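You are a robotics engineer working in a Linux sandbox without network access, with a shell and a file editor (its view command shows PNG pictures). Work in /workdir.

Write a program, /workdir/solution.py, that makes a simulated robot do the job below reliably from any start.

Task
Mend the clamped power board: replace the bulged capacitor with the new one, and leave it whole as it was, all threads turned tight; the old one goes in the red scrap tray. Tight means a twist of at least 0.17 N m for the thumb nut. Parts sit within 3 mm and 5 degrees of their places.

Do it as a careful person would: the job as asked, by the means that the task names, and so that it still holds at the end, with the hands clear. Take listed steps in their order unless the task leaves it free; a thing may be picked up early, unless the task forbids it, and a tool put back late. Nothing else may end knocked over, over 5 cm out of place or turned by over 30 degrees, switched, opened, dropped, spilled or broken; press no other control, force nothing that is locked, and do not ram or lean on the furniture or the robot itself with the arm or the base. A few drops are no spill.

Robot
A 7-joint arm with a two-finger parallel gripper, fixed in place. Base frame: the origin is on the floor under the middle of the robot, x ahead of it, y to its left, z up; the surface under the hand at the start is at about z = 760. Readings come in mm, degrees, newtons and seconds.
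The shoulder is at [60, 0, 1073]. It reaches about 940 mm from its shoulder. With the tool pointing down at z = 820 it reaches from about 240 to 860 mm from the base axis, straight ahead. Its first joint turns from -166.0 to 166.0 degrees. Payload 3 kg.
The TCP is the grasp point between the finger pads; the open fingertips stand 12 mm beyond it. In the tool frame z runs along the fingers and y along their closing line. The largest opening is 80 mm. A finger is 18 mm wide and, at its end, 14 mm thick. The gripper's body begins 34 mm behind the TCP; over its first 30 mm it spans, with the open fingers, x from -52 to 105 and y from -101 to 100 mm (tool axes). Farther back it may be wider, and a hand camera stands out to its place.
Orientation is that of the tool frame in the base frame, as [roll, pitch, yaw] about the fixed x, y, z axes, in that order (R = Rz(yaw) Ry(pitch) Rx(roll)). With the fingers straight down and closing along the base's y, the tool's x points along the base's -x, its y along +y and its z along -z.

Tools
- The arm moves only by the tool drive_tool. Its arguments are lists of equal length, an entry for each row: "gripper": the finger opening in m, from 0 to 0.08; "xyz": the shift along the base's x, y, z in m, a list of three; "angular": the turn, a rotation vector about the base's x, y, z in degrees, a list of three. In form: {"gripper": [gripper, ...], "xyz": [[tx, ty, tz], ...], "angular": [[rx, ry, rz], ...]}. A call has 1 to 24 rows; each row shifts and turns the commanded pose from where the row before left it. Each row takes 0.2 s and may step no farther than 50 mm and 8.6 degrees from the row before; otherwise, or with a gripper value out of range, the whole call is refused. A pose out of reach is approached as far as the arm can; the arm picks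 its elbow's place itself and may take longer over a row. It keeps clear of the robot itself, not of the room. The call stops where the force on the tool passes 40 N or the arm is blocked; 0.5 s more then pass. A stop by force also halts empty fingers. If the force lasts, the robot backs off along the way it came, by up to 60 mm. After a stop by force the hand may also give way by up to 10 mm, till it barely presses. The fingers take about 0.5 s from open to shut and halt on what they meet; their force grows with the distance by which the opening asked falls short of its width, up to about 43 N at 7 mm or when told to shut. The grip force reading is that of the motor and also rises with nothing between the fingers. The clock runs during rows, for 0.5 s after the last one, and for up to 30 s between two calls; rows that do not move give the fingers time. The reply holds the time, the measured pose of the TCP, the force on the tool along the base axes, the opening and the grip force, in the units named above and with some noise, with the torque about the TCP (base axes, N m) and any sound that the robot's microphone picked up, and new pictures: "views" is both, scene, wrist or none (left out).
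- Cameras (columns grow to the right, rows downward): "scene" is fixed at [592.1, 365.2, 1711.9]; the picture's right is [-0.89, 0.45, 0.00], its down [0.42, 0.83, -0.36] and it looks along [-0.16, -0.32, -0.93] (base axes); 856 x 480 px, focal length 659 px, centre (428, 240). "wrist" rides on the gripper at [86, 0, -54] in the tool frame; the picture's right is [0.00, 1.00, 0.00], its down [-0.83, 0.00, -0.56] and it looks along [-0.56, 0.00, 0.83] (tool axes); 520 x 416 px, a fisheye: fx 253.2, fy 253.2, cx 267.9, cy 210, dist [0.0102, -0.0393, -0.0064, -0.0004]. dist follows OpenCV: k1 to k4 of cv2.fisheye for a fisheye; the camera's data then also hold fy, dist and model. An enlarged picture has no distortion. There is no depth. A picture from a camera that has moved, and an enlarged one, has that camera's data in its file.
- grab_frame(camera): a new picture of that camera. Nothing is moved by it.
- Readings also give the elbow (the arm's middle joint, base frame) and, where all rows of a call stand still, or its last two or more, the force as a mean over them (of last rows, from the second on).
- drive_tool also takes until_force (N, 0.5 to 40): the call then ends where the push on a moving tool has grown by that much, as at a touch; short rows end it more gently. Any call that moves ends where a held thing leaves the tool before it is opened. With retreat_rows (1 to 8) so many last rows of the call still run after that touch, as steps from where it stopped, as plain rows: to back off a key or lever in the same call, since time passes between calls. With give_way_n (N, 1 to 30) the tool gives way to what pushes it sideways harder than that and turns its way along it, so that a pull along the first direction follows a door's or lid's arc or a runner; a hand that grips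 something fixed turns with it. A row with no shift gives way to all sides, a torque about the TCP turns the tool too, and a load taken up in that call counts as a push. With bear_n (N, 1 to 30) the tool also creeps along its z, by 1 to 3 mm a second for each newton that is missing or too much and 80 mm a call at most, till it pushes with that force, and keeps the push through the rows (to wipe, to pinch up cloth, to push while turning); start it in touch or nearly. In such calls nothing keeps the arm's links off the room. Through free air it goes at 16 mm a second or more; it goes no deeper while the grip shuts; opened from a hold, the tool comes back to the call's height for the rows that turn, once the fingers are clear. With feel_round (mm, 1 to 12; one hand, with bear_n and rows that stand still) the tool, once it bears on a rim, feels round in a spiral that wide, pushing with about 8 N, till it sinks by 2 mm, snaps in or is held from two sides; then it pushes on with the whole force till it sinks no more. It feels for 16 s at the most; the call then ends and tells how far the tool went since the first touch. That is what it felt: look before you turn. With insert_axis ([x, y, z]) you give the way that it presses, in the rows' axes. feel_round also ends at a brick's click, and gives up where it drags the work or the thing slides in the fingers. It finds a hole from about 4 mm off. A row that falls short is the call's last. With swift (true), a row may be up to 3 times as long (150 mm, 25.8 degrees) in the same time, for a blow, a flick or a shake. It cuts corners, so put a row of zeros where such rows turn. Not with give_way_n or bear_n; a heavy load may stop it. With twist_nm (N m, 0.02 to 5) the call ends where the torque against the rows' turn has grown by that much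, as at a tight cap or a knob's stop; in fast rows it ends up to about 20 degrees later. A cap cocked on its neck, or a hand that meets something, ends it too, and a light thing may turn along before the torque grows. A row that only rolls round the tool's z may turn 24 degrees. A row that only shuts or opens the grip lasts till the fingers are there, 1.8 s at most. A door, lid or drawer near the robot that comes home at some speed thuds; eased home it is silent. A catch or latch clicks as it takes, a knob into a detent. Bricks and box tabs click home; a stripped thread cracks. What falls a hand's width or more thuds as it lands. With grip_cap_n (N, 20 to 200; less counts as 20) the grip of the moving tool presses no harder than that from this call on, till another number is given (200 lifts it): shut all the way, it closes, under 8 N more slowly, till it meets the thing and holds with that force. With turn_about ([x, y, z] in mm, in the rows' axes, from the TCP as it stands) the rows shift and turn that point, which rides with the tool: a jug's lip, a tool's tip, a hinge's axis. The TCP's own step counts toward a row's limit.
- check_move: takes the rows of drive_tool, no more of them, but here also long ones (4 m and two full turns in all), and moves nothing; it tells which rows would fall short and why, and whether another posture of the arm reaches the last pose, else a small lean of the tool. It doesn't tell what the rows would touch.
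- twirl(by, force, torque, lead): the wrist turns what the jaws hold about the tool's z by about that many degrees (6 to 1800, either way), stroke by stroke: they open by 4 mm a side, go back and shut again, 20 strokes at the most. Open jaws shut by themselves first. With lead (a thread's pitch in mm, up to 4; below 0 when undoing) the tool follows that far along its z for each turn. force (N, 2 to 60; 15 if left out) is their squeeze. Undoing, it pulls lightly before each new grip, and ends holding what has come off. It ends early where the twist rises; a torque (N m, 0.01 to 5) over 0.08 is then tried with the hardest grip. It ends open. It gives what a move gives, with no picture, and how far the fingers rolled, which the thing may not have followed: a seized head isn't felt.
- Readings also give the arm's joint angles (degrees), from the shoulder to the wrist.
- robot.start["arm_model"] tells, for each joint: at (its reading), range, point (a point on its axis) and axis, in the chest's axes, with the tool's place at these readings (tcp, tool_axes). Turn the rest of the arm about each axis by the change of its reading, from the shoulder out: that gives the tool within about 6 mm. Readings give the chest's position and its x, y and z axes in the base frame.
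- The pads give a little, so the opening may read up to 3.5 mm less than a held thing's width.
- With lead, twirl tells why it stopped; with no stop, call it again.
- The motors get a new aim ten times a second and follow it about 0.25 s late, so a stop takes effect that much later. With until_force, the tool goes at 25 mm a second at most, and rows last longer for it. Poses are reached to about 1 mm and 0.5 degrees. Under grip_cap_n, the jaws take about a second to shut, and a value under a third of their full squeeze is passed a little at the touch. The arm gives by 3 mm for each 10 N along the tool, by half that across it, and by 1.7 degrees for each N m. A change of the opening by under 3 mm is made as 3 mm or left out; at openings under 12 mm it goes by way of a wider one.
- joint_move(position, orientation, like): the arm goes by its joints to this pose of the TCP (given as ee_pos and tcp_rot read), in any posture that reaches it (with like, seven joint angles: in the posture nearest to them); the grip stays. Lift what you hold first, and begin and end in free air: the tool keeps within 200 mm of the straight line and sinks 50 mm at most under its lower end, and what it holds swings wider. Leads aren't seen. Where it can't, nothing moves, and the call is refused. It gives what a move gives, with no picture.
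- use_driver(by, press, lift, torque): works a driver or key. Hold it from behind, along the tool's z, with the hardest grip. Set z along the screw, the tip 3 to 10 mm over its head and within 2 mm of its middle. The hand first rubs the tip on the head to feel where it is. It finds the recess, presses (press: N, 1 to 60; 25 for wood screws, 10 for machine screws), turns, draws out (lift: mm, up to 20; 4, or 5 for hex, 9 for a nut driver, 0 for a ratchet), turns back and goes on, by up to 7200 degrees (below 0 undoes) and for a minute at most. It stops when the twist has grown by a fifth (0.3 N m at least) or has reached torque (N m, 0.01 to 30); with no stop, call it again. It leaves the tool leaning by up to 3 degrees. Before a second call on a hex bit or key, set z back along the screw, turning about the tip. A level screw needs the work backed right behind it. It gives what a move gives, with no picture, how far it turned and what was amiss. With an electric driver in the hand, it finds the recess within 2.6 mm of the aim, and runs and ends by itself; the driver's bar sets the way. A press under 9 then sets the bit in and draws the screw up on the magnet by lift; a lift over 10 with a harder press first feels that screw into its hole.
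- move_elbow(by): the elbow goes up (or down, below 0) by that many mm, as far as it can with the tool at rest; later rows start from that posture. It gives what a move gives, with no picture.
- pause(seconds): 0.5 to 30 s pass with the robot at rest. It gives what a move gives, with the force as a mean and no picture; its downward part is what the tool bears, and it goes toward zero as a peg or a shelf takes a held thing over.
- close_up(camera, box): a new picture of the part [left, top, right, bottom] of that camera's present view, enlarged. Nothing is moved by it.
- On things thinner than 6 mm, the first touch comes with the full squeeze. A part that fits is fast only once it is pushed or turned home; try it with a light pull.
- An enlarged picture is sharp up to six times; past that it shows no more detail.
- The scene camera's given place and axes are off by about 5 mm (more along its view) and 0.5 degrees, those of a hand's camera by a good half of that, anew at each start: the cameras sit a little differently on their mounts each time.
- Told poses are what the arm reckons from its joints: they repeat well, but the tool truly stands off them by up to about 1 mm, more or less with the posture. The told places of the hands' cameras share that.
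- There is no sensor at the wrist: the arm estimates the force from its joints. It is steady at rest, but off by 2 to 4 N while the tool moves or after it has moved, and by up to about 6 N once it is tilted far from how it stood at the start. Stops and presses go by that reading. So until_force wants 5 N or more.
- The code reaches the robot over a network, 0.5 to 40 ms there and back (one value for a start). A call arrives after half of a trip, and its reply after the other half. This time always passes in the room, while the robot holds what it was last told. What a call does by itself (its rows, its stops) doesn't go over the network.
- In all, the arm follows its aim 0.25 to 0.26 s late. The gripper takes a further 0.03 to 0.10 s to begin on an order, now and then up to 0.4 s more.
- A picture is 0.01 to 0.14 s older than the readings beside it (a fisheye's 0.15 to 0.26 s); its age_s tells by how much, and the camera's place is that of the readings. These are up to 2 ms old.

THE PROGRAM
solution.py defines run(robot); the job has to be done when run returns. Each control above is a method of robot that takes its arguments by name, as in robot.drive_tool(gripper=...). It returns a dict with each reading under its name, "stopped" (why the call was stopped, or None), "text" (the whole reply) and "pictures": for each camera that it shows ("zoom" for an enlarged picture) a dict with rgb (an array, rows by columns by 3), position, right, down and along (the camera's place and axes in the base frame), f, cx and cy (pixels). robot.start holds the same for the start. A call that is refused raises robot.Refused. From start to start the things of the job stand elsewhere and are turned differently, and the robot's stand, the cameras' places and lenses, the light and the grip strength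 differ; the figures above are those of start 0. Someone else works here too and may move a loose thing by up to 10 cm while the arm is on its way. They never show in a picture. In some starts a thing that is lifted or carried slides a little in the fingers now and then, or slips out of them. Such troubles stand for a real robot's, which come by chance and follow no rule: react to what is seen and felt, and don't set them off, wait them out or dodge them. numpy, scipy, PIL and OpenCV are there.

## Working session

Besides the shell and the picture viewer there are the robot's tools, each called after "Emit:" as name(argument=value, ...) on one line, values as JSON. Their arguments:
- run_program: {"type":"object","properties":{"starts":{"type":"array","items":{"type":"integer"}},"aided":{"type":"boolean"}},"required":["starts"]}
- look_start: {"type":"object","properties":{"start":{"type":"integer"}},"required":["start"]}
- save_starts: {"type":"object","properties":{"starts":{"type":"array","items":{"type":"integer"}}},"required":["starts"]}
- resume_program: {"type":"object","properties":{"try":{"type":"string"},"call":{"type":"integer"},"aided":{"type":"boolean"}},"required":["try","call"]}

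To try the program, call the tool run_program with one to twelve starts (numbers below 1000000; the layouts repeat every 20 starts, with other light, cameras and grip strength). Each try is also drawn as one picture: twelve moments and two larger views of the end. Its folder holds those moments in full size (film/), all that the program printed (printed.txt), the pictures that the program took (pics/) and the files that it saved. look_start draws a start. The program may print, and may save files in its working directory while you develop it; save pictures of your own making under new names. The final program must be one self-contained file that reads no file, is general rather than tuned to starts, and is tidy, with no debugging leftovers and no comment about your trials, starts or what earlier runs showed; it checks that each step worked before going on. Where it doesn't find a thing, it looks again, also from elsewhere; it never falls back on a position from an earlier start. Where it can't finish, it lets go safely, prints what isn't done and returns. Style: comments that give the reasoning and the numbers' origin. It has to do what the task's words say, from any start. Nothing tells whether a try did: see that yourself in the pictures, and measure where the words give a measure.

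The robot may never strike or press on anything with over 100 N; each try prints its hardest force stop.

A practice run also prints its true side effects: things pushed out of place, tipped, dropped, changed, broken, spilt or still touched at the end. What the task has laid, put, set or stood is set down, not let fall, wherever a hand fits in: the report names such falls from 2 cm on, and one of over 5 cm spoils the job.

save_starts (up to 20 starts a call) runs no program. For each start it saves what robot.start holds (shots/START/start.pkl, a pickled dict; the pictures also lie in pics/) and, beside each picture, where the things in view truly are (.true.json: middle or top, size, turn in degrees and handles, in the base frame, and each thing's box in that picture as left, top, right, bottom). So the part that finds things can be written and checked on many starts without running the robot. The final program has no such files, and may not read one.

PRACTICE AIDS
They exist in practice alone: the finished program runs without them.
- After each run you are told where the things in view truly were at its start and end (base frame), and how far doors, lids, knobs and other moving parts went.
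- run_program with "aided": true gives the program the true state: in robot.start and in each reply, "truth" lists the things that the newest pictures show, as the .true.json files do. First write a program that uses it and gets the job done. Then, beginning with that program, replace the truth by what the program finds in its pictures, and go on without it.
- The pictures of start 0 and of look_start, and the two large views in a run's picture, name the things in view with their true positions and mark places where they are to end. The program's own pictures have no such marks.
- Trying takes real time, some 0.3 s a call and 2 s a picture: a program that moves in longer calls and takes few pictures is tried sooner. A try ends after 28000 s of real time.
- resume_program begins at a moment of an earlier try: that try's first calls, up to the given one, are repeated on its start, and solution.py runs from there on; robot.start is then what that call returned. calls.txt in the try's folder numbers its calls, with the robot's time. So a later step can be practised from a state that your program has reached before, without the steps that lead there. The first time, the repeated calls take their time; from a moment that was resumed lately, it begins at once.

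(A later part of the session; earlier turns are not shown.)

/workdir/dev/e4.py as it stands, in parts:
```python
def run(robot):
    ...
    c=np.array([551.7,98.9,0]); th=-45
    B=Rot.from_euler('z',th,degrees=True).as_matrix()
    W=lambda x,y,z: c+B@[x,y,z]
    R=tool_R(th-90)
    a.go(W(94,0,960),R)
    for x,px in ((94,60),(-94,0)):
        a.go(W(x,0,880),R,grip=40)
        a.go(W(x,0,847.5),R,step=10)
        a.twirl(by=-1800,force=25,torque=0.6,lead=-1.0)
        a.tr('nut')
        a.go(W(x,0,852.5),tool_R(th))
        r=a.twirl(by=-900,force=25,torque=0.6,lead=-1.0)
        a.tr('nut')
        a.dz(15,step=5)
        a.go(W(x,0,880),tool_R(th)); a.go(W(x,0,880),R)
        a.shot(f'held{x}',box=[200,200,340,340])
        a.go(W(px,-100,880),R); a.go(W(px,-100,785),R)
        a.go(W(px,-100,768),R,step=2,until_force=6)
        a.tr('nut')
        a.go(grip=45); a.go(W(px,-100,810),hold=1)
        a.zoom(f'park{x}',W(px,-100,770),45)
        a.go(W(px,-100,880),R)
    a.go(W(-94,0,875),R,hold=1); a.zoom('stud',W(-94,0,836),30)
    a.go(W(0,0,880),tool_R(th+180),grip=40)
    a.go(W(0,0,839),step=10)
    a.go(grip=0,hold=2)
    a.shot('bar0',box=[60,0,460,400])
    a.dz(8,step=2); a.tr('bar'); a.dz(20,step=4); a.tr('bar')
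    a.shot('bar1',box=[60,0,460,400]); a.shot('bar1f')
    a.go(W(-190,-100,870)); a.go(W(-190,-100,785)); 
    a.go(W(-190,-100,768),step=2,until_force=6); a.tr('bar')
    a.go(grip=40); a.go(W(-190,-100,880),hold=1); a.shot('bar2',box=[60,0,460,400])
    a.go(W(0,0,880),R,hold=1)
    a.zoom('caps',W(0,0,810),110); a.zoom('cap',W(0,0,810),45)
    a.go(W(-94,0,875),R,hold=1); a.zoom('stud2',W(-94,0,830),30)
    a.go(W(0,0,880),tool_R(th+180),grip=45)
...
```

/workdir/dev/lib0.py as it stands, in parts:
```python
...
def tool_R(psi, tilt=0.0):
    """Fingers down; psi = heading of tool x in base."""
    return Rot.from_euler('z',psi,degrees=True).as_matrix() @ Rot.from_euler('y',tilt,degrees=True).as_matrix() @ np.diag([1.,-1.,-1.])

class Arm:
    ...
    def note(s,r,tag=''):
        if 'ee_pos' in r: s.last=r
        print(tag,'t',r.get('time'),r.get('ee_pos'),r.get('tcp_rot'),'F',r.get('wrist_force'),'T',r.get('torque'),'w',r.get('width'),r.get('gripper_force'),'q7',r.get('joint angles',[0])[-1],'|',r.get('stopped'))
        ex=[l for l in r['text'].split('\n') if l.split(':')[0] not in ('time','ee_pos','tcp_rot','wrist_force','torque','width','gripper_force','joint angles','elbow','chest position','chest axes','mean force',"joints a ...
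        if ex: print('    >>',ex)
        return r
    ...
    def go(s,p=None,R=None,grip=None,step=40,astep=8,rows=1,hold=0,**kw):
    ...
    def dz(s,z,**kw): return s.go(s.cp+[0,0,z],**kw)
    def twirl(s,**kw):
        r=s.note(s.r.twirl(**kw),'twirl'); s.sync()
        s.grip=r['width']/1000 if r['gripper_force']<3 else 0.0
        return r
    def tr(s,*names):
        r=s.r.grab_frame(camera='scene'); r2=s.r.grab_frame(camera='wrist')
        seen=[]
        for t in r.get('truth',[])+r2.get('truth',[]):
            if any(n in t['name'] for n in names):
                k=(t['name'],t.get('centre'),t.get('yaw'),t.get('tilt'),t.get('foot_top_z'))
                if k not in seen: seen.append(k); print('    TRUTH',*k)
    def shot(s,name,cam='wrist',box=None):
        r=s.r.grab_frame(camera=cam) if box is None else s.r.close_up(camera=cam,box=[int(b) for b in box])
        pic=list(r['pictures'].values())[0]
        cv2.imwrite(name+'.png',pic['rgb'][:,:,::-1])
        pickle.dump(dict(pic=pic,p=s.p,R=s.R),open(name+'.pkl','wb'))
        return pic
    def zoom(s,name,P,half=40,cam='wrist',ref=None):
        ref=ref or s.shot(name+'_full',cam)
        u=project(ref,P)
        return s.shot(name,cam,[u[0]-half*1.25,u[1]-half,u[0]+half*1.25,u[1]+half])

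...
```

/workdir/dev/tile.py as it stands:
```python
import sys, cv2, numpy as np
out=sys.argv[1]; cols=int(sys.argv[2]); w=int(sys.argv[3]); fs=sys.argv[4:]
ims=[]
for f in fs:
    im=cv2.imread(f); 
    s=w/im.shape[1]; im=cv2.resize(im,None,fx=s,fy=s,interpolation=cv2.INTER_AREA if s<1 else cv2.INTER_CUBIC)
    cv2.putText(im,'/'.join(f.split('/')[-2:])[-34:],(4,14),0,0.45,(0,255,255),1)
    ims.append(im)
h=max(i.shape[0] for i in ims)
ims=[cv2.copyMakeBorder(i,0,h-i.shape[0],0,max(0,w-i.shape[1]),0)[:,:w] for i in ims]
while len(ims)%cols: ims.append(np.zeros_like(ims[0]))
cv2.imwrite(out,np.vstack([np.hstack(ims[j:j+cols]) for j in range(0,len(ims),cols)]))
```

```bash
cd /workdir; python3 - <<'E'
s=open('dev/e4.py').read()
old=s[s.index("        a.twirl(by=-1800"):s.index("        a.dz(15,step=5)")]
new='''        turned=0
        for k in range(6):
            r=a.twirl(by=-900,force=25,torque=0.6,lead=-1.0)
            a.tr('nut')
            if r['stopped']: break
            turned+=-r['fingers rolled']/360
            a.go(W(x,0,847.5+turned),R=a.cR)
        assert 'come off' in r['stopped']
        a.go(grip=0)
'''
s=s.replace(old,new)
s=s.replace("a.dz(8,step=2); a.tr('bar'); a.dz(20,step=4); a.tr('bar')","a.dz(8,step=2); a.tr('bar'); r=a.dz(20,step=4); a.tr('bar'); assert not r['stopped']")
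s=s.replace("a.go(W(x,0,880),tool_R(th)); a.go(W(x,0,880),R)","a.go(W(x,0,880),tool_R(th)); a.go(W(x,0,880),R)")
open('dev/e4.py','w').write(s)
s=open('dev/lib0.py').read()
s=s.replace("'|',r.get('stopped'))","'|',(r.get('stopped') or '')[:70])").replace("if ex: print","ex=[e for e in ex if not e.startswith('stopped')]\n        if ex: print")
open('dev/lib0.py','w').write(s)
E
cat dev/lib0.py dev/e4.py > solution.py
```

```text
(no output)
```

Emit:
run_program(starts=[0], aided=true)

```text
start 0: the program ran to its end; ended at 442 s after 120 calls; force stops 0; side effects: none; picture: runs/006_start0/film.png
truly, at the start (base frame, mm): hold-down bar middle [552.0, 99.0, 830.0], turned -45.0 degrees; new capacitor middle [749.0, 28.0, 785.0], turned -72.0 degrees; thumb nut middle [485.0, 165.0, 841.0], turned -45.0 degrees; thumb nut middle [618.0, 33.0, 841.0], turned -45.0 degrees; bulged capacitor middle [552.0, 99.0, 806.0], turned -45.0 degrees; scrap top [407.0, 272.0, 764.0], turned -45.0 degrees; red scrap tray middle [407.0, 272.0, 775.0], turned -45.0 degrees; small parts cabinet middle [647.0, 350.0, 884.0], turned 135.0 degrees
truly, at the end (base frame, mm): hold-down bar middle [348.0, 163.0, 764.0], turned -45.0 degrees; new capacitor middle [749.0, 28.0, 785.0], turned -72.0 degrees; thumb nut middle [481.0, 28.0, 767.0], turned 130.0 degrees; thumb nut middle [528.0, -18.0, 767.0], turned -48.0 degrees; bulged capacitor middle [388.0, 259.0, 776.0], turned -126.0 degrees; scrap top [407.0, 272.0, 764.0], turned -45.0 degrees; capacitor holder middle [749.0, 28.0, 768.0], turned -72.0 degrees; red scrap tray middle [407.0, 272.0, 775.0], turned -45.0 degrees; small parts cabinet middle [647.0, 350.0, 884.0], turned 135.0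 degrees
] w 45.4 0.0 q7 61.4 | 
go t 418.4 [550.4, 99.7, 814.2] [179.9, -0.2, 134.9] F [0.1, -0.1, 1.1] T [0.05, 0.0, 0.29] w 45.4 0.0 q7 67.1 | 
go t 419.7 [550.3, 99.6, 814.3] [179.8, -0.2, 134.9] F [0.1, 0.2, 1.0] T [0.05, 0.0, 0.23] w 24.1 42.8 q7 67.1 | 
go t 420.7 [550.3, 99.6, 814.3] [179.8, -0.2, 134.9] F [0.7, 0.3, -2.1] T [0.06, 0.0, 0.23] w 24.1 42.9 q7 67.1 | 
go t 421.6 [550.3, 99.6, 814.3] [179.9, -0.2, 134.9] F [0.8, 0.4, -5.2] T [0.05, 0.0, 0.25] w 24.1 43.0 q7 67.1 | 
go t 422.6 [550.4, 99.6, 815.0] [179.9, -0.2, 134.9] F [0.6, -0.1, -9.0] T [0.2, 0.06, 0.16] w 24.1 42.6 q7 67.0 | 
go t 423.5 [550.3, 99.7, 820.8] [179.9, -0.2, 134.9] F [-2.9, -0.7, -0.2] T [0.35, 0.08, 0.2] w 24.1 42.9 q7 66.5 | 
    >> ['heard: pop']
go t 424.5 [550.5, 99.7, 821.0] [179.8, -0.2, 134.9] F [0.8, 1.0, -0.5] T [0.06, -0.07, 0.17] w 24.1 42.6 q7 66.5 | 
go t 425.4 [550.8, 99.9, 822.4] [179.8, -0.2, 134.9] F [1.0, 1.4, -0.5] T [-0.16, 0.26, 0.25] w 24.1 42.9 q7 66.4 | 
go t 426.4 [551.0, 99.8, 824.3] [179.8, -0.2, 134.9] F [1.0, 1.1, -0.6] T [0.0, -0.02, 0.18] w 24.1 43.3 q7 66.3 | 
go t 427.3 [550.6, 99.7, 825.3] [179.8, -0.2, 134.9] F [0.6, 1.5, -0.1] T [0.06, -0.15, 0.21] w 24.1 43.0 q7 66.2 | 
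    TRUTH bulged capacitor [552.0, 99.0, 817.0] -45.0 0 [796.0, 837.0]
go t 429.5 [550.5, 99.4, 865.7] [179.8, -0.2, 134.9] F [1.7, -0.4, 0.4] T [-0.01, -0.01, 0.16] w 24.1 42.5 q7 62.7 | 
    TRUTH bulged capacitor [552.0, 99.0, 857.0] -45.0 0 [837.0, 878.0]
go t 431.5 [390.7, 258.7, 869.3] [179.9, -0.2, 134.9] F [1.8, 0.3, 0.3] T [-0.06, 0.07, 0.22] w 24.1 42.4 q7 84.3 | 
go t 432.4 [390.8, 258.2, 809.9] [179.8, -0.2, 134.9] F [0.5, 0.7, 1.6] T [0.14, 0.02, 0.51] w 24.1 42.3 q7 97.5 | 
go t 435.3 [392.0, 258.5, 790.7] [179.8, -0.2, 134.9] F [0.7, 0.0, 4.1] T [-0.05, 0.0, 0.29] w 24.1 42.8 q7 102.2 | stopped in row 12: the force on the tool changed by as much as was ask
    TRUTH bulged capacitor [397.0, 254.0, 784.0] -48.0 35 [760.0, 808.0]
go t 436.4 [392.0, 258.6, 790.6] [179.8, -0.2, 134.9] F [1.6, 0.3, 1.4] T [-0.03, -0.01, 0.3] w 45.0 0.1 q7 102.2 | 
    TRUTH bulged capacitor [388.0, 259.0, 776.0] -126.0 90 [762.0, 791.0]
go t 437.6 [391.5, 257.9, 880.3] [179.8, -0.2, 134.9] F [0.0, 0.6, 0.2] T [0.26, -0.02, 0.14] w 45.0 0.1 q7 82.2 | 
go t 440.9 [551.9, 98.1, 879.8] [-179.8, 0.2, -134.8] F [-0.1, 0.9, 0.9] T [0.15, -0.1, 0.16] w 45.0 0.0 q7 -26.6 | 
go t 441.8 [552.2, 98.5, 849.8] [-179.8, 0.2, -134.9] F [-0.7, -0.3, 1.8] T [0.18, -0.04, 0.41] w 45.0 0.0 q7 -23.4 |
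```

```bash
cd /workdir; grep -v "^go.*| $" runs/006_start0/printed.txt | cut -c1-190
```

```text
twirl t 69.5 [618.0, 32.9, 850.7] [179.7, 0.3, 44.9] F [1.7, 1.8, -1.2] T [-0.1, 0.09, 0.23] w 37.4 0.0 q7 -202.9 | 
    >> ['fingers rolled: -900.0', 'strokes: 6']
    TRUTH thumb nut [485.0, 165.0, 841.0] -45.0 0 [834.0, 848.0]
    TRUTH thumb nut [618.0, 33.0, 844.0] 135.0 0 [837.0, 851.0]
twirl t 143.2 [617.5, 32.4, 852.7] [179.5, 0.1, 45.4] F [1.9, -0.3, -0.3] T [0.08, -0.14, 0.28] w 37.4 0.0 q7 -200.0 | 
    >> ['fingers rolled: -900.0', 'strokes: 6']
    TRUTH thumb nut [485.0, 165.0, 841.0] -45.0 0 [834.0, 848.0]
    TRUTH thumb nut [618.0, 33.0, 846.0] -46.0 0 [839.0, 853.0]
twirl t 187.9 [617.3, 31.9, 859.7] [179.9, -0.3, 45.7] F [2.4, 0.2, -0.9] T [-0.13, 0.17, 0.22] w 23.4 24.7 q7 -201.4 | it has come off its thread and is still held
    >> ['fingers rolled: -540.0', 'strokes: 4']
    TRUTH thumb nut [485.0, 165.0, 841.0] -45.0 0 [834.0, 848.0]
    TRUTH thumb nut [618.0, 32.0, 853.0] 133.0 1 [846.0, 860.0]
go t 200.2 [523.5, -14.8, 773.7] [180.0, -0.1, -135.0] F [0.4, -0.3, 0.7] T [0.03, 0.02, 0.31] w 23.0 41.9 q7 -37.6 | stopped in row 7: the force on the tool changed by as much as was aske
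    TRUTH thumb nut [485.0, 165.0, 841.0] -45.0 0 [834.0, 848.0]
    TRUTH thumb nut [524.0, -15.0, 767.0] -48.0 1 [760.0, 774.0]
twirl t 270.0 [484.6, 164.9, 851.0] [-179.6, 0.3, 45.2] F [0.7, -0.3, 0.5] T [0.26, -0.03, 0.31] w 37.4 0.2 q7 -184.7 | 
    >> ['fingers rolled: -900.0', 'strokes: 6']
    TRUTH thumb nut [528.0, -18.0, 767.0] -48.0 0 [760.0, 774.0]
    TRUTH thumb nut [485.0, 165.0, 844.0] 135.0 0 [837.0, 851.0]
twirl t 342.2 [484.7, 165.1, 853.0] [179.8, 1.1, 45.7] F [1.8, 0.0, -1.2] T [-0.03, 0.04, 0.32] w 37.1 0.0 q7 -184.5 | 
    >> ['fingers rolled: -900.0', 'strokes: 6']
    TRUTH thumb nut [485.0, 165.0, 846.0] -48.0 0 [839.0, 853.0]
    TRUTH thumb nut [528.0, -18.0, 767.0] -48.0 0 [760.0, 774.0]
twirl t 373.1 [484.8, 165.2, 858.8] [-180.0, 0.8, 76.1] F [1.4, 0.0, 0.7] T [0.21, 0.04, 0.23] w 23.0 25.3 q7 -206.0 | it has come off its thread and is still held
    >> ['fingers rolled: -390.0', 'strokes: 3']
    TRUTH thumb nut [485.0, 165.0, 852.0] -19.0 1 [845.0, 859.0]
    TRUTH thumb nut [528.0, -18.0, 767.0] -48.0 0 [760.0, 774.0]
go t 386.4 [480.3, 28.0, 774.0] [-179.9, 0.1, -135.0] F [1.9, 0.2, 0.9] T [0.09, 0.25, 0.24] w 23.0 42.3 q7 -15.1 | stopped in row 8: the force on the tool changed by as much as was aske
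    TRUTH thumb nut [481.0, 28.0, 767.0] 130.0 1 [760.0, 774.0]
    TRUTH thumb nut [528.0, -18.0, 767.0] -48.0 0 [760.0, 774.0]
    TRUTH hold-down bar [552.0, 99.0, 838.0] -45.0 0 [834.0, 842.0]
    TRUTH hold-down bar [552.0, 100.0, 859.0] -45.0 0 [855.0, 863.0]
go t 405.9 [346.9, 163.1, 772.6] [180.0, -0.1, 135.1] F [0.7, 1.1, 0.4] T [-0.4, 0.03, 0.27] w 12.2 43.0 q7 109.2 | stopped in row 9: the force on the tool changed by as much as was aske
    TRUTH hold-down bar [348.0, 163.0, 764.0] -45.0 0 [760.0, 768.0]
    >> ['heard: pop']
    TRUTH bulged capacitor [552.0, 99.0, 817.0] -45.0 0 [796.0, 837.0]
    TRUTH bulged capacitor [552.0, 99.0, 857.0] -45.0 0 [837.0, 878.0]
go t 435.3 [392.0, 258.5, 790.7] [179.8, -0.2, 134.9] F [0.7, 0.0, 4.1] T [-0.05, 0.0, 0.29] w 24.1 42.8 q7 102.2 | stopped in row 12: the force on the tool changed by as much as was ask
    TRUTH bulged capacitor [397.0, 254.0, 784.0] -48.0 35 [760.0, 808.0]
    TRUTH bulged capacitor [388.0, 259.0, 776.0] -126.0 90 [762.0, 791.0]
```

```bash
cd /workdir/runs/006_start0; python3 ../../dev/tile.py ../../dev/t.png 4 480 held94.png park94.png stud.png stud2.png bar0.png bar1.png bar1f.png bar2.png caps.png oldheld.png tray.png socket.png; grep -n "" printed.txt | sed -n '20,34p' | cut -c1-170
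```

```text
20:go t 192.9 [618.0, 31.5, 879.2] [179.9, -0.2, -44.6] F [0.6, -0.3, 0.9] T [0.26, -0.07, 0.11] w 23.0 42.1 q7 -120.5 | 
21:go t 195.8 [618.3, 31.7, 879.5] [180.0, -0.1, -134.7] F [-1.5, -0.9, 0.1] T [0.23, -0.26, 0.27] w 23.0 42.0 q7 -36.7 | 
22:go t 197.1 [523.4, -15.0, 879.5] [-180.0, -0.1, -134.6] F [1.4, 0.3, 0.0] T [-0.15, -0.05, 0.35] w 23.0 42.3 q7 -45.1 | 
23:go t 198.2 [523.5, -14.6, 784.3] [-180.0, -0.1, -134.6] F [0.6, 0.6, 1.0] T [0.08, -0.06, 0.33] w 23.0 41.1 q7 -38.6 | 
24:go t 200.2 [523.5, -14.8, 773.7] [180.0, -0.1, -135.0] F [0.4, -0.3, 0.7] T [0.03, 0.02, 0.31] w 23.0 41.9 q7 -37.6 | stopped in row 7: the force on the tool changed b
25:    TRUTH thumb nut [485.0, 165.0, 841.0] -45.0 0 [834.0, 848.0]
26:    TRUTH thumb nut [524.0, -15.0, 767.0] -48.0 1 [760.0, 774.0]
27:go t 201.2 [523.5, -14.7, 773.7] [-180.0, -0.1, -135.1] F [0.7, -0.2, 0.2] T [0.05, 0.03, 0.32] w 45.0 0.0 q7 -37.6 | 
28:go t 202.2 [523.3, -14.6, 809.8] [-180.0, -0.1, -135.0] F [0.3, -0.2, -0.1] T [0.02, -0.16, 0.29] w 45.0 0.1 q7 -39.7 | 
29:go t 203.2 [523.5, -14.3, 879.8] [-180.0, -0.1, -135.1] F [0.9, 1.1, -0.3] T [-0.03, -0.08, 0.22] w 45.0 0.1 q7 -44.5 | 
30:go t 204.8 [485.0, 165.8, 879.2] [-179.8, -0.2, -135.1] F [-0.7, 0.6, -0.1] T [0.02, -0.27, 0.19] w 40.0 0.1 q7 -20.1 | 
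31:go t 206.1 [485.7, 165.2, 847.8] [-179.9, -0.1, -135.0] F [1.1, 0.3, 0.0] T [0.06, 0.26, 0.2] w 40.0 0.1 q7 -16.8 | 
32:twirl t 270.0 [484.6, 164.9, 851.0] [-179.6, 0.3, 45.2] F [0.7, -0.3, 0.5] T [0.26, -0.03, 0.31] w 37.4 0.2 q7 -184.7 | 
33:    >> ['fingers rolled: -900.0', 'strokes: 6']
34:    TRUTH thumb nut [528.0, -18.0, 767.0] -48.0 0 [760.0, 774.0]
```

View /workdir/dev/t.png

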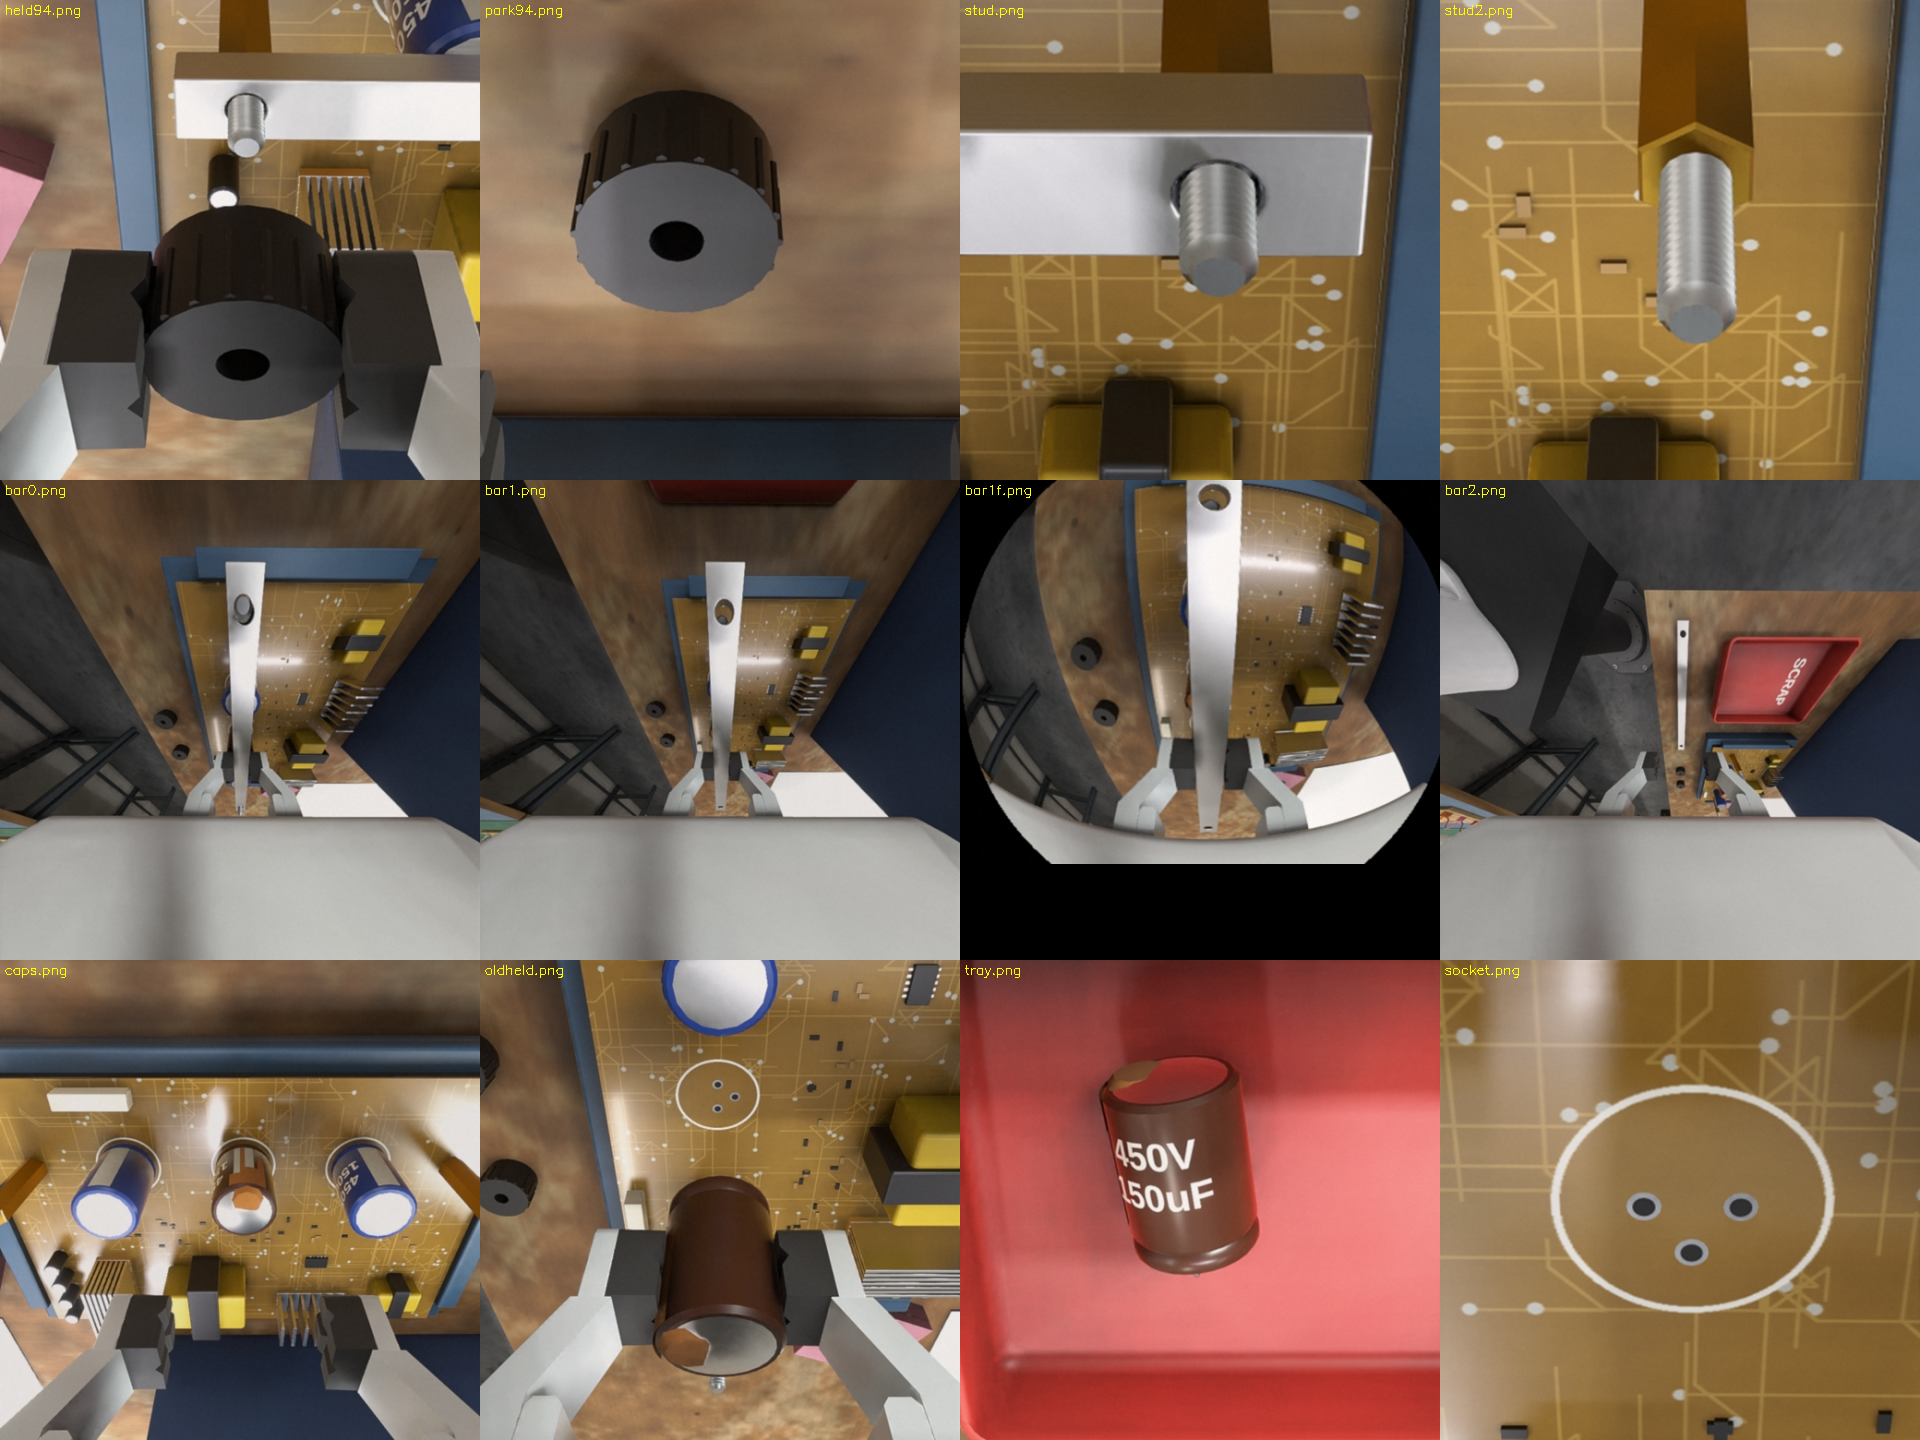

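```bash
cd /workdir; cat > dev/meas.py <<'E'
import sys; sys.path.insert(0,'dev')
from lib0 import *
def ray(pic,uv):
    d=pic['along']+pic['right']*(uv[0]-pic['cx'])/pic['f']+pic['down']*(uv[1]-pic['cy'])/pic['f']
    return d/np.linalg.norm(d)
def at(pic,uv,z):
    d=ray(pic,uv); return pic['position']+d*(z-pic['position'][2])/d[2]
def tri(obs):
    A=np.zeros((3,3));b=np.zeros(3)
    for pic,uv in obs:
        d=ray(pic,uv); M=np.eye(3)-np.outer(d,d); A+=M; b+=M@pic['position']
    return np.linalg.solve(A,b)
L=lambda n:pickle.load(open(n+'.pkl','rb'))['pic']
if __name__=='__main__':
    B=Rot.from_euler('z',-45,degrees=True).as_matrix(); c=np.array([551.7,98.9,0])
    tb=lambda P:np.round(B.T@(P-c),1)
    s=L('runs/006_start0/socket'); o=L('runs/006_start0/oldheld'); k=520/480
    S=[(203.5,246.5),(300.5,247.5),(251,292.5)]; O=[(237.5,148.5),(237.5,124.5),(255,137)]
    for a,b in zip(S,O):
        P=tri([(s,np.array(a)*k),(o,np.array(b)*k)]); print(tb(P),tb(at(s,np.array(a)*k,790)))
    for a in [(114,238),(391,240),(252,128),(252,349)]: print(tb(at(s,np.array(a)*k,790)))
    for n in ['socket','oldheld','bar0','stud2']:
        p=L('runs/006_start0/'+n); print(n,p['f'],p['cx'],p['cy'],p['rgb'].shape)
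E
python3 dev/meas.py; tail -3 runs/006_start0/calls.txt
```

```text
[ 4.600e+00 -7.000e-01  7.879e+02] [  3.9  -3.  790. ]
[-5.700e+00 -7.000e-01  7.881e+02] [ -6.2  -3.  790. ]
[-5.000e-01  5.500e+00  7.881e+02] [ -1.1   3.1 790. ]
[ 13.3  -4.1 790. ]
[-15.6  -4.  790. ]
[ -1.  -17.6 790. ]
[ -1.3  11.  790. ]
socket 1468.2 247.1 212.1 (520, 520, 3)
oldheld 481.3 254.0 155.3 (520, 520, 3)
bar0 121.3 259.8 259.8 (520, 520, 3)
stud2 1708.6 270.0 37.8 (520, 520, 3)
118 441.8 s drive_tool
119 441.8 s grab_frame
120 441.9 s close_up
```

View /workdir/runs/006_start0/film.png

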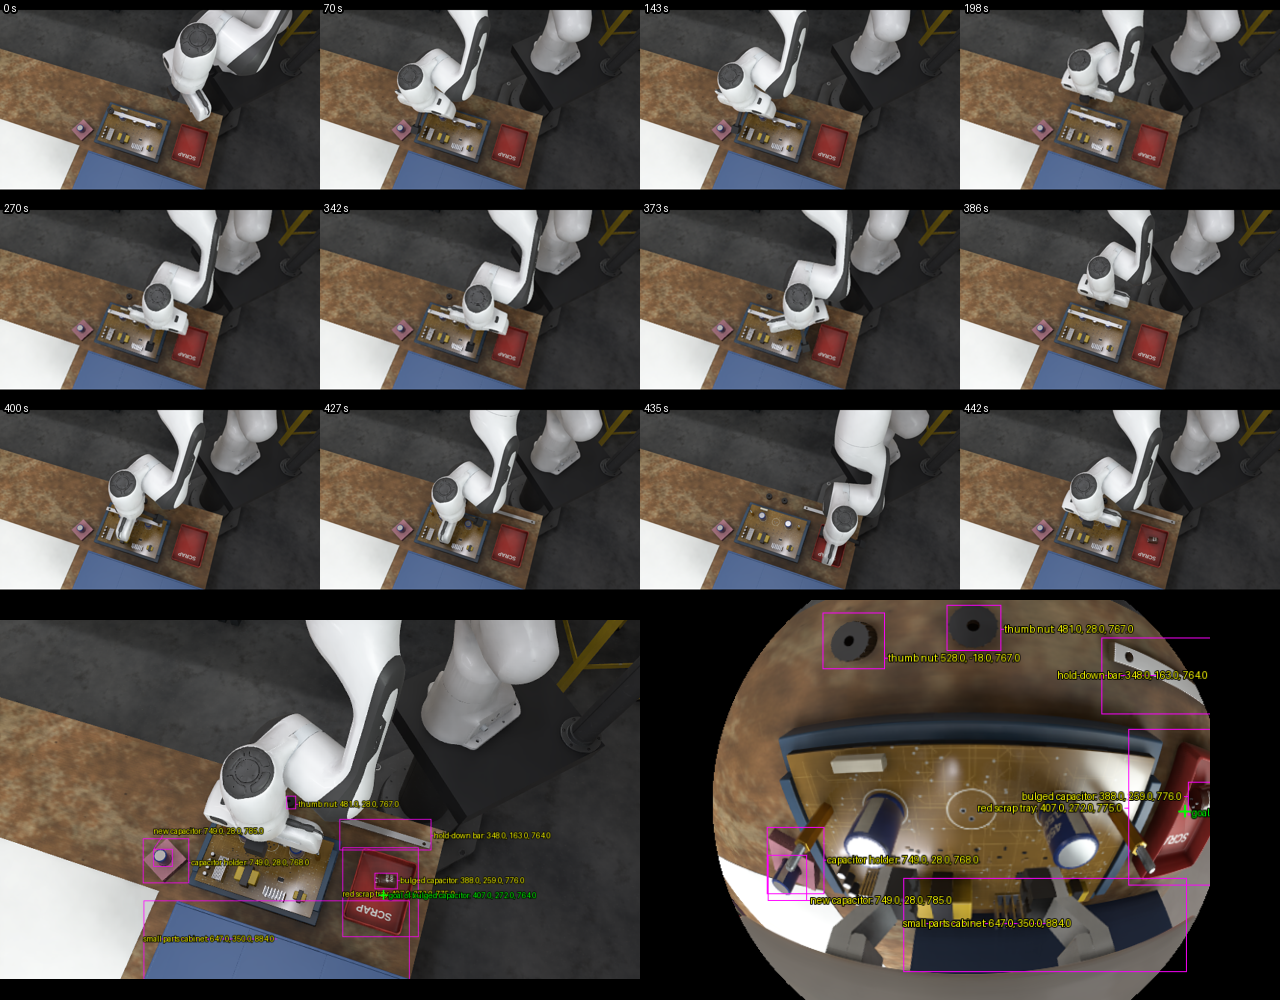

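```bash
cd /workdir; cat > dev/e5.py <<'E'
def run(robot):
    a=Arm(robot)
    c=np.array([551.7,98.9,0]); th=-45
    B=Rot.from_euler('z',th,degrees=True).as_matrix()
    W=lambda x,y,z: c+B@[x,y,z]
    a.go(W(0,0,890),tool_R(th+180),grip=45)
    a.go([749,28,890],tool_R(108))
    a.go([749,28,840],hold=1); a.zoom('new0',[749,28,790],45)
    a.go([749,28,794],step=10)
    a.go(grip=0,hold=2); a.tr('new cap')
    for i in range(3): a.dz(3)
    a.tr('new cap'); a.dz(70,step=10); a.tr('new cap','holder')
    a.shot('newheld',box=[200,190,350,340])
    a.go(W(0,0,875),tool_R(th+180)); a.tr('new cap')
    a.go(W(0,0,826),step=10,hold=1); a.tr('new cap'); a.shot('newheld2',box=[190,150,360,340])
    for k,(dx,dy) in enumerate([(2.5,0),(1.5,0),(0.8,0),(0,0),(-0.8,0),(-1.5,0),(-2.5,0),(0,1.5),(0,0.8),(0,-0.8),(0,-1.5)]):
        print('--- offset',dx,dy)
        a.go(W(dx,dy,822),hold=1); print('   at',np.round(B.T@(a.p-c),1))
        r=a.go(W(dx,dy,812),step=0.7,until_force=5); print('   at',np.round(B.T@(a.p-c),1)); a.tr('new cap')
        a.cp=W(dx,dy,a.p[2])
        a.go(W(dx,dy,825),step=3)
    a.shot('newheld3',box=[190,150,360,340])
E
cat dev/lib0.py dev/e5.py > solution.py
```

```text
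(no output)
```

Emit:
resume_program(try="006_start0", call=118, aided=true)

```text
start 0: the program ran to its end; ended at 498 s after 81 calls; force stops 0; side effects: rc new is still touched; picture: runs/007_start0/film.png
truly, at the start (base frame, mm): hold-down bar middle [552.0, 99.0, 830.0], turned -45.0 degrees; new capacitor middle [749.0, 28.0, 785.0], turned -72.0 degrees; thumb nut middle [485.0, 165.0, 841.0], turned -45.0 degrees; thumb nut middle [618.0, 33.0, 841.0], turned -45.0 degrees; bulged capacitor middle [552.0, 99.0, 806.0], turned -45.0 degrees; scrap top [407.0, 272.0, 764.0], turned -45.0 degrees; red scrap tray middle [407.0, 272.0, 775.0], turned -45.0 degrees; small parts cabinet middle [647.0, 350.0, 884.0], turned 135.0 degrees
truly, at the end (base frame, mm): hold-down bar middle [348.0, 163.0, 764.0], turned -45.0 degrees; new capacitor middle [552.0, 98.0, 815.0], turned -45.0 degrees; thumb nut middle [481.0, 28.0, 767.0], turned 130.0 degrees; thumb nut middle [528.0, -18.0, 767.0], turned -48.0 degrees; bulged capacitor middle [388.0, 259.0, 776.0], turned -126.0 degrees; scrap top [407.0, 272.0, 764.0], turned -45.0 degrees; capacitor holder middle [750.0, 28.0, 768.0], turned -72.0 degrees; red scrap tray middle [407.0, 272.0, 775.0], turned -45.0 degrees; small parts cabinet middle [647.0, 350.0, 884.0], turned 135.0 degrees
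UTH new capacitor [551.0, 99.0, 812.0] -45.0 1 [791.0, 833.0]
go t 482.3 [550.1, 101.8, 824.9] [179.8, -0.1, 134.7] F [1.3, -0.2, 0.0] T [0.14, 0.09, 0.37] w 24.1 42.9 q7 63.2 | 
--- offset 0 1.5
go t 483.2 [552.6, 100.5, 821.5] [179.9, -0.2, 134.7] F [0.2, 0.2, 1.0] T [-0.09, -0.17, 0.22] w 24.1 43.0 q7 63.1 | 
   at [-5.000e-01  1.800e+00  8.215e+02]
go t 485.1 [552.3, 100.5, 820.0] [179.9, -0.2, 134.7] F [0.1, -0.9, 2.3] T [0.26, -0.07, 0.27] w 24.1 43.6 q7 63.2 | stopped in row 7: the force on the tool changed by as much as was aske
   at [-7.0e-01  1.6e+00  8.2e+02]
    TRUTH new capacitor [554.0, 100.0, 811.0] -45.0 1 [790.0, 831.0]
go t 486.1 [552.5, 100.5, 824.7] [179.8, -0.1, 134.7] F [0.4, 0.0, -0.1] T [0.12, -0.13, 0.15] w 24.1 43.1 q7 63.0 | 
--- offset 0 0.8
go t 487.0 [551.9, 99.8, 821.7] [179.9, -0.2, 134.7] F [0.7, 1.0, -0.2] T [-0.02, -0.01, 0.16] w 24.1 42.5 q7 63.0 | 
   at [-5.000e-01  8.000e-01  8.217e+02]
go t 489.0 [552.3, 100.4, 820.0] [179.9, -0.2, 134.7] F [0.9, 0.1, 0.3] T [0.09, 0.07, 0.21] w 24.1 42.6 q7 63.1 | stopped in row 7: the force on the tool changed by as much as was aske
   at [-6.0e-01  1.5e+00  8.2e+02]
    TRUTH new capacitor [554.0, 100.0, 811.0] -45.0 1 [790.0, 831.0]
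go t 490.0 [552.1, 100.3, 824.9] [179.9, -0.2, 134.7] F [-0.1, 0.2, -0.6] T [0.2, -0.07, 0.0] w 24.1 42.6 q7 62.9 | 
--- offset 0 -0.8
go t 490.9 [551.8, 99.1, 821.7] [179.9, -0.2, 134.7] F [0.6, 0.0, 0.1] T [0.19, 0.14, 0.14] w 24.1 43.2 q7 62.9 | 
   at [-1.000e-01  2.000e-01  8.217e+02]
go t 492.9 [551.3, 98.8, 820.0] [179.9, -0.2, 134.7] F [0.8, 0.1, 1.4] T [0.14, -0.09, 0.2] w 24.1 43.0 q7 62.9 | stopped in row 7: the force on the tool changed by as much as was aske
   at [-2.0e-01 -4.0e-01  8.2e+02]
    TRUTH new capacitor [553.0, 98.0, 811.0] -45.0 1 [790.0, 831.0]
go t 493.9 [551.5, 99.1, 824.7] [179.8, -0.1, 134.7] F [1.5, 0.9, 0.8] T [0.0, 0.08, 0.22] w 24.1 43.0 q7 62.7 | 
--- offset 0 -1.5
go t 494.8 [550.9, 98.4, 822.0] [179.8, -0.1, 134.7] F [2.0, 0.9, -1.0] T [0.08, 0.13, 0.33] w 24.1 43.6 q7 62.8 | 
   at [-2.00e-01 -9.00e-01  8.22e+02]
go t 496.8 [550.5, 98.3, 820.0] [179.9, -0.2, 134.7] F [2.1, 0.6, 0.0] T [0.05, 0.02, 0.18] w 24.1 43.5 q7 62.9 | stopped in row 7: the force on the tool changed by as much as was aske
   at [-4.0e-01 -1.3e+00  8.2e+02]
    TRUTH new capacitor [552.0, 98.0, 811.0] -45.0 1 [790.0, 831.0]
go t 497.8 [550.5, 98.6, 824.8] [179.8, -0.2, 134.7] F [1.8, 1.3, -0.5] T [0.1, -0.06, 0.25] w 24.1 42.8 q7 62.6 |
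```

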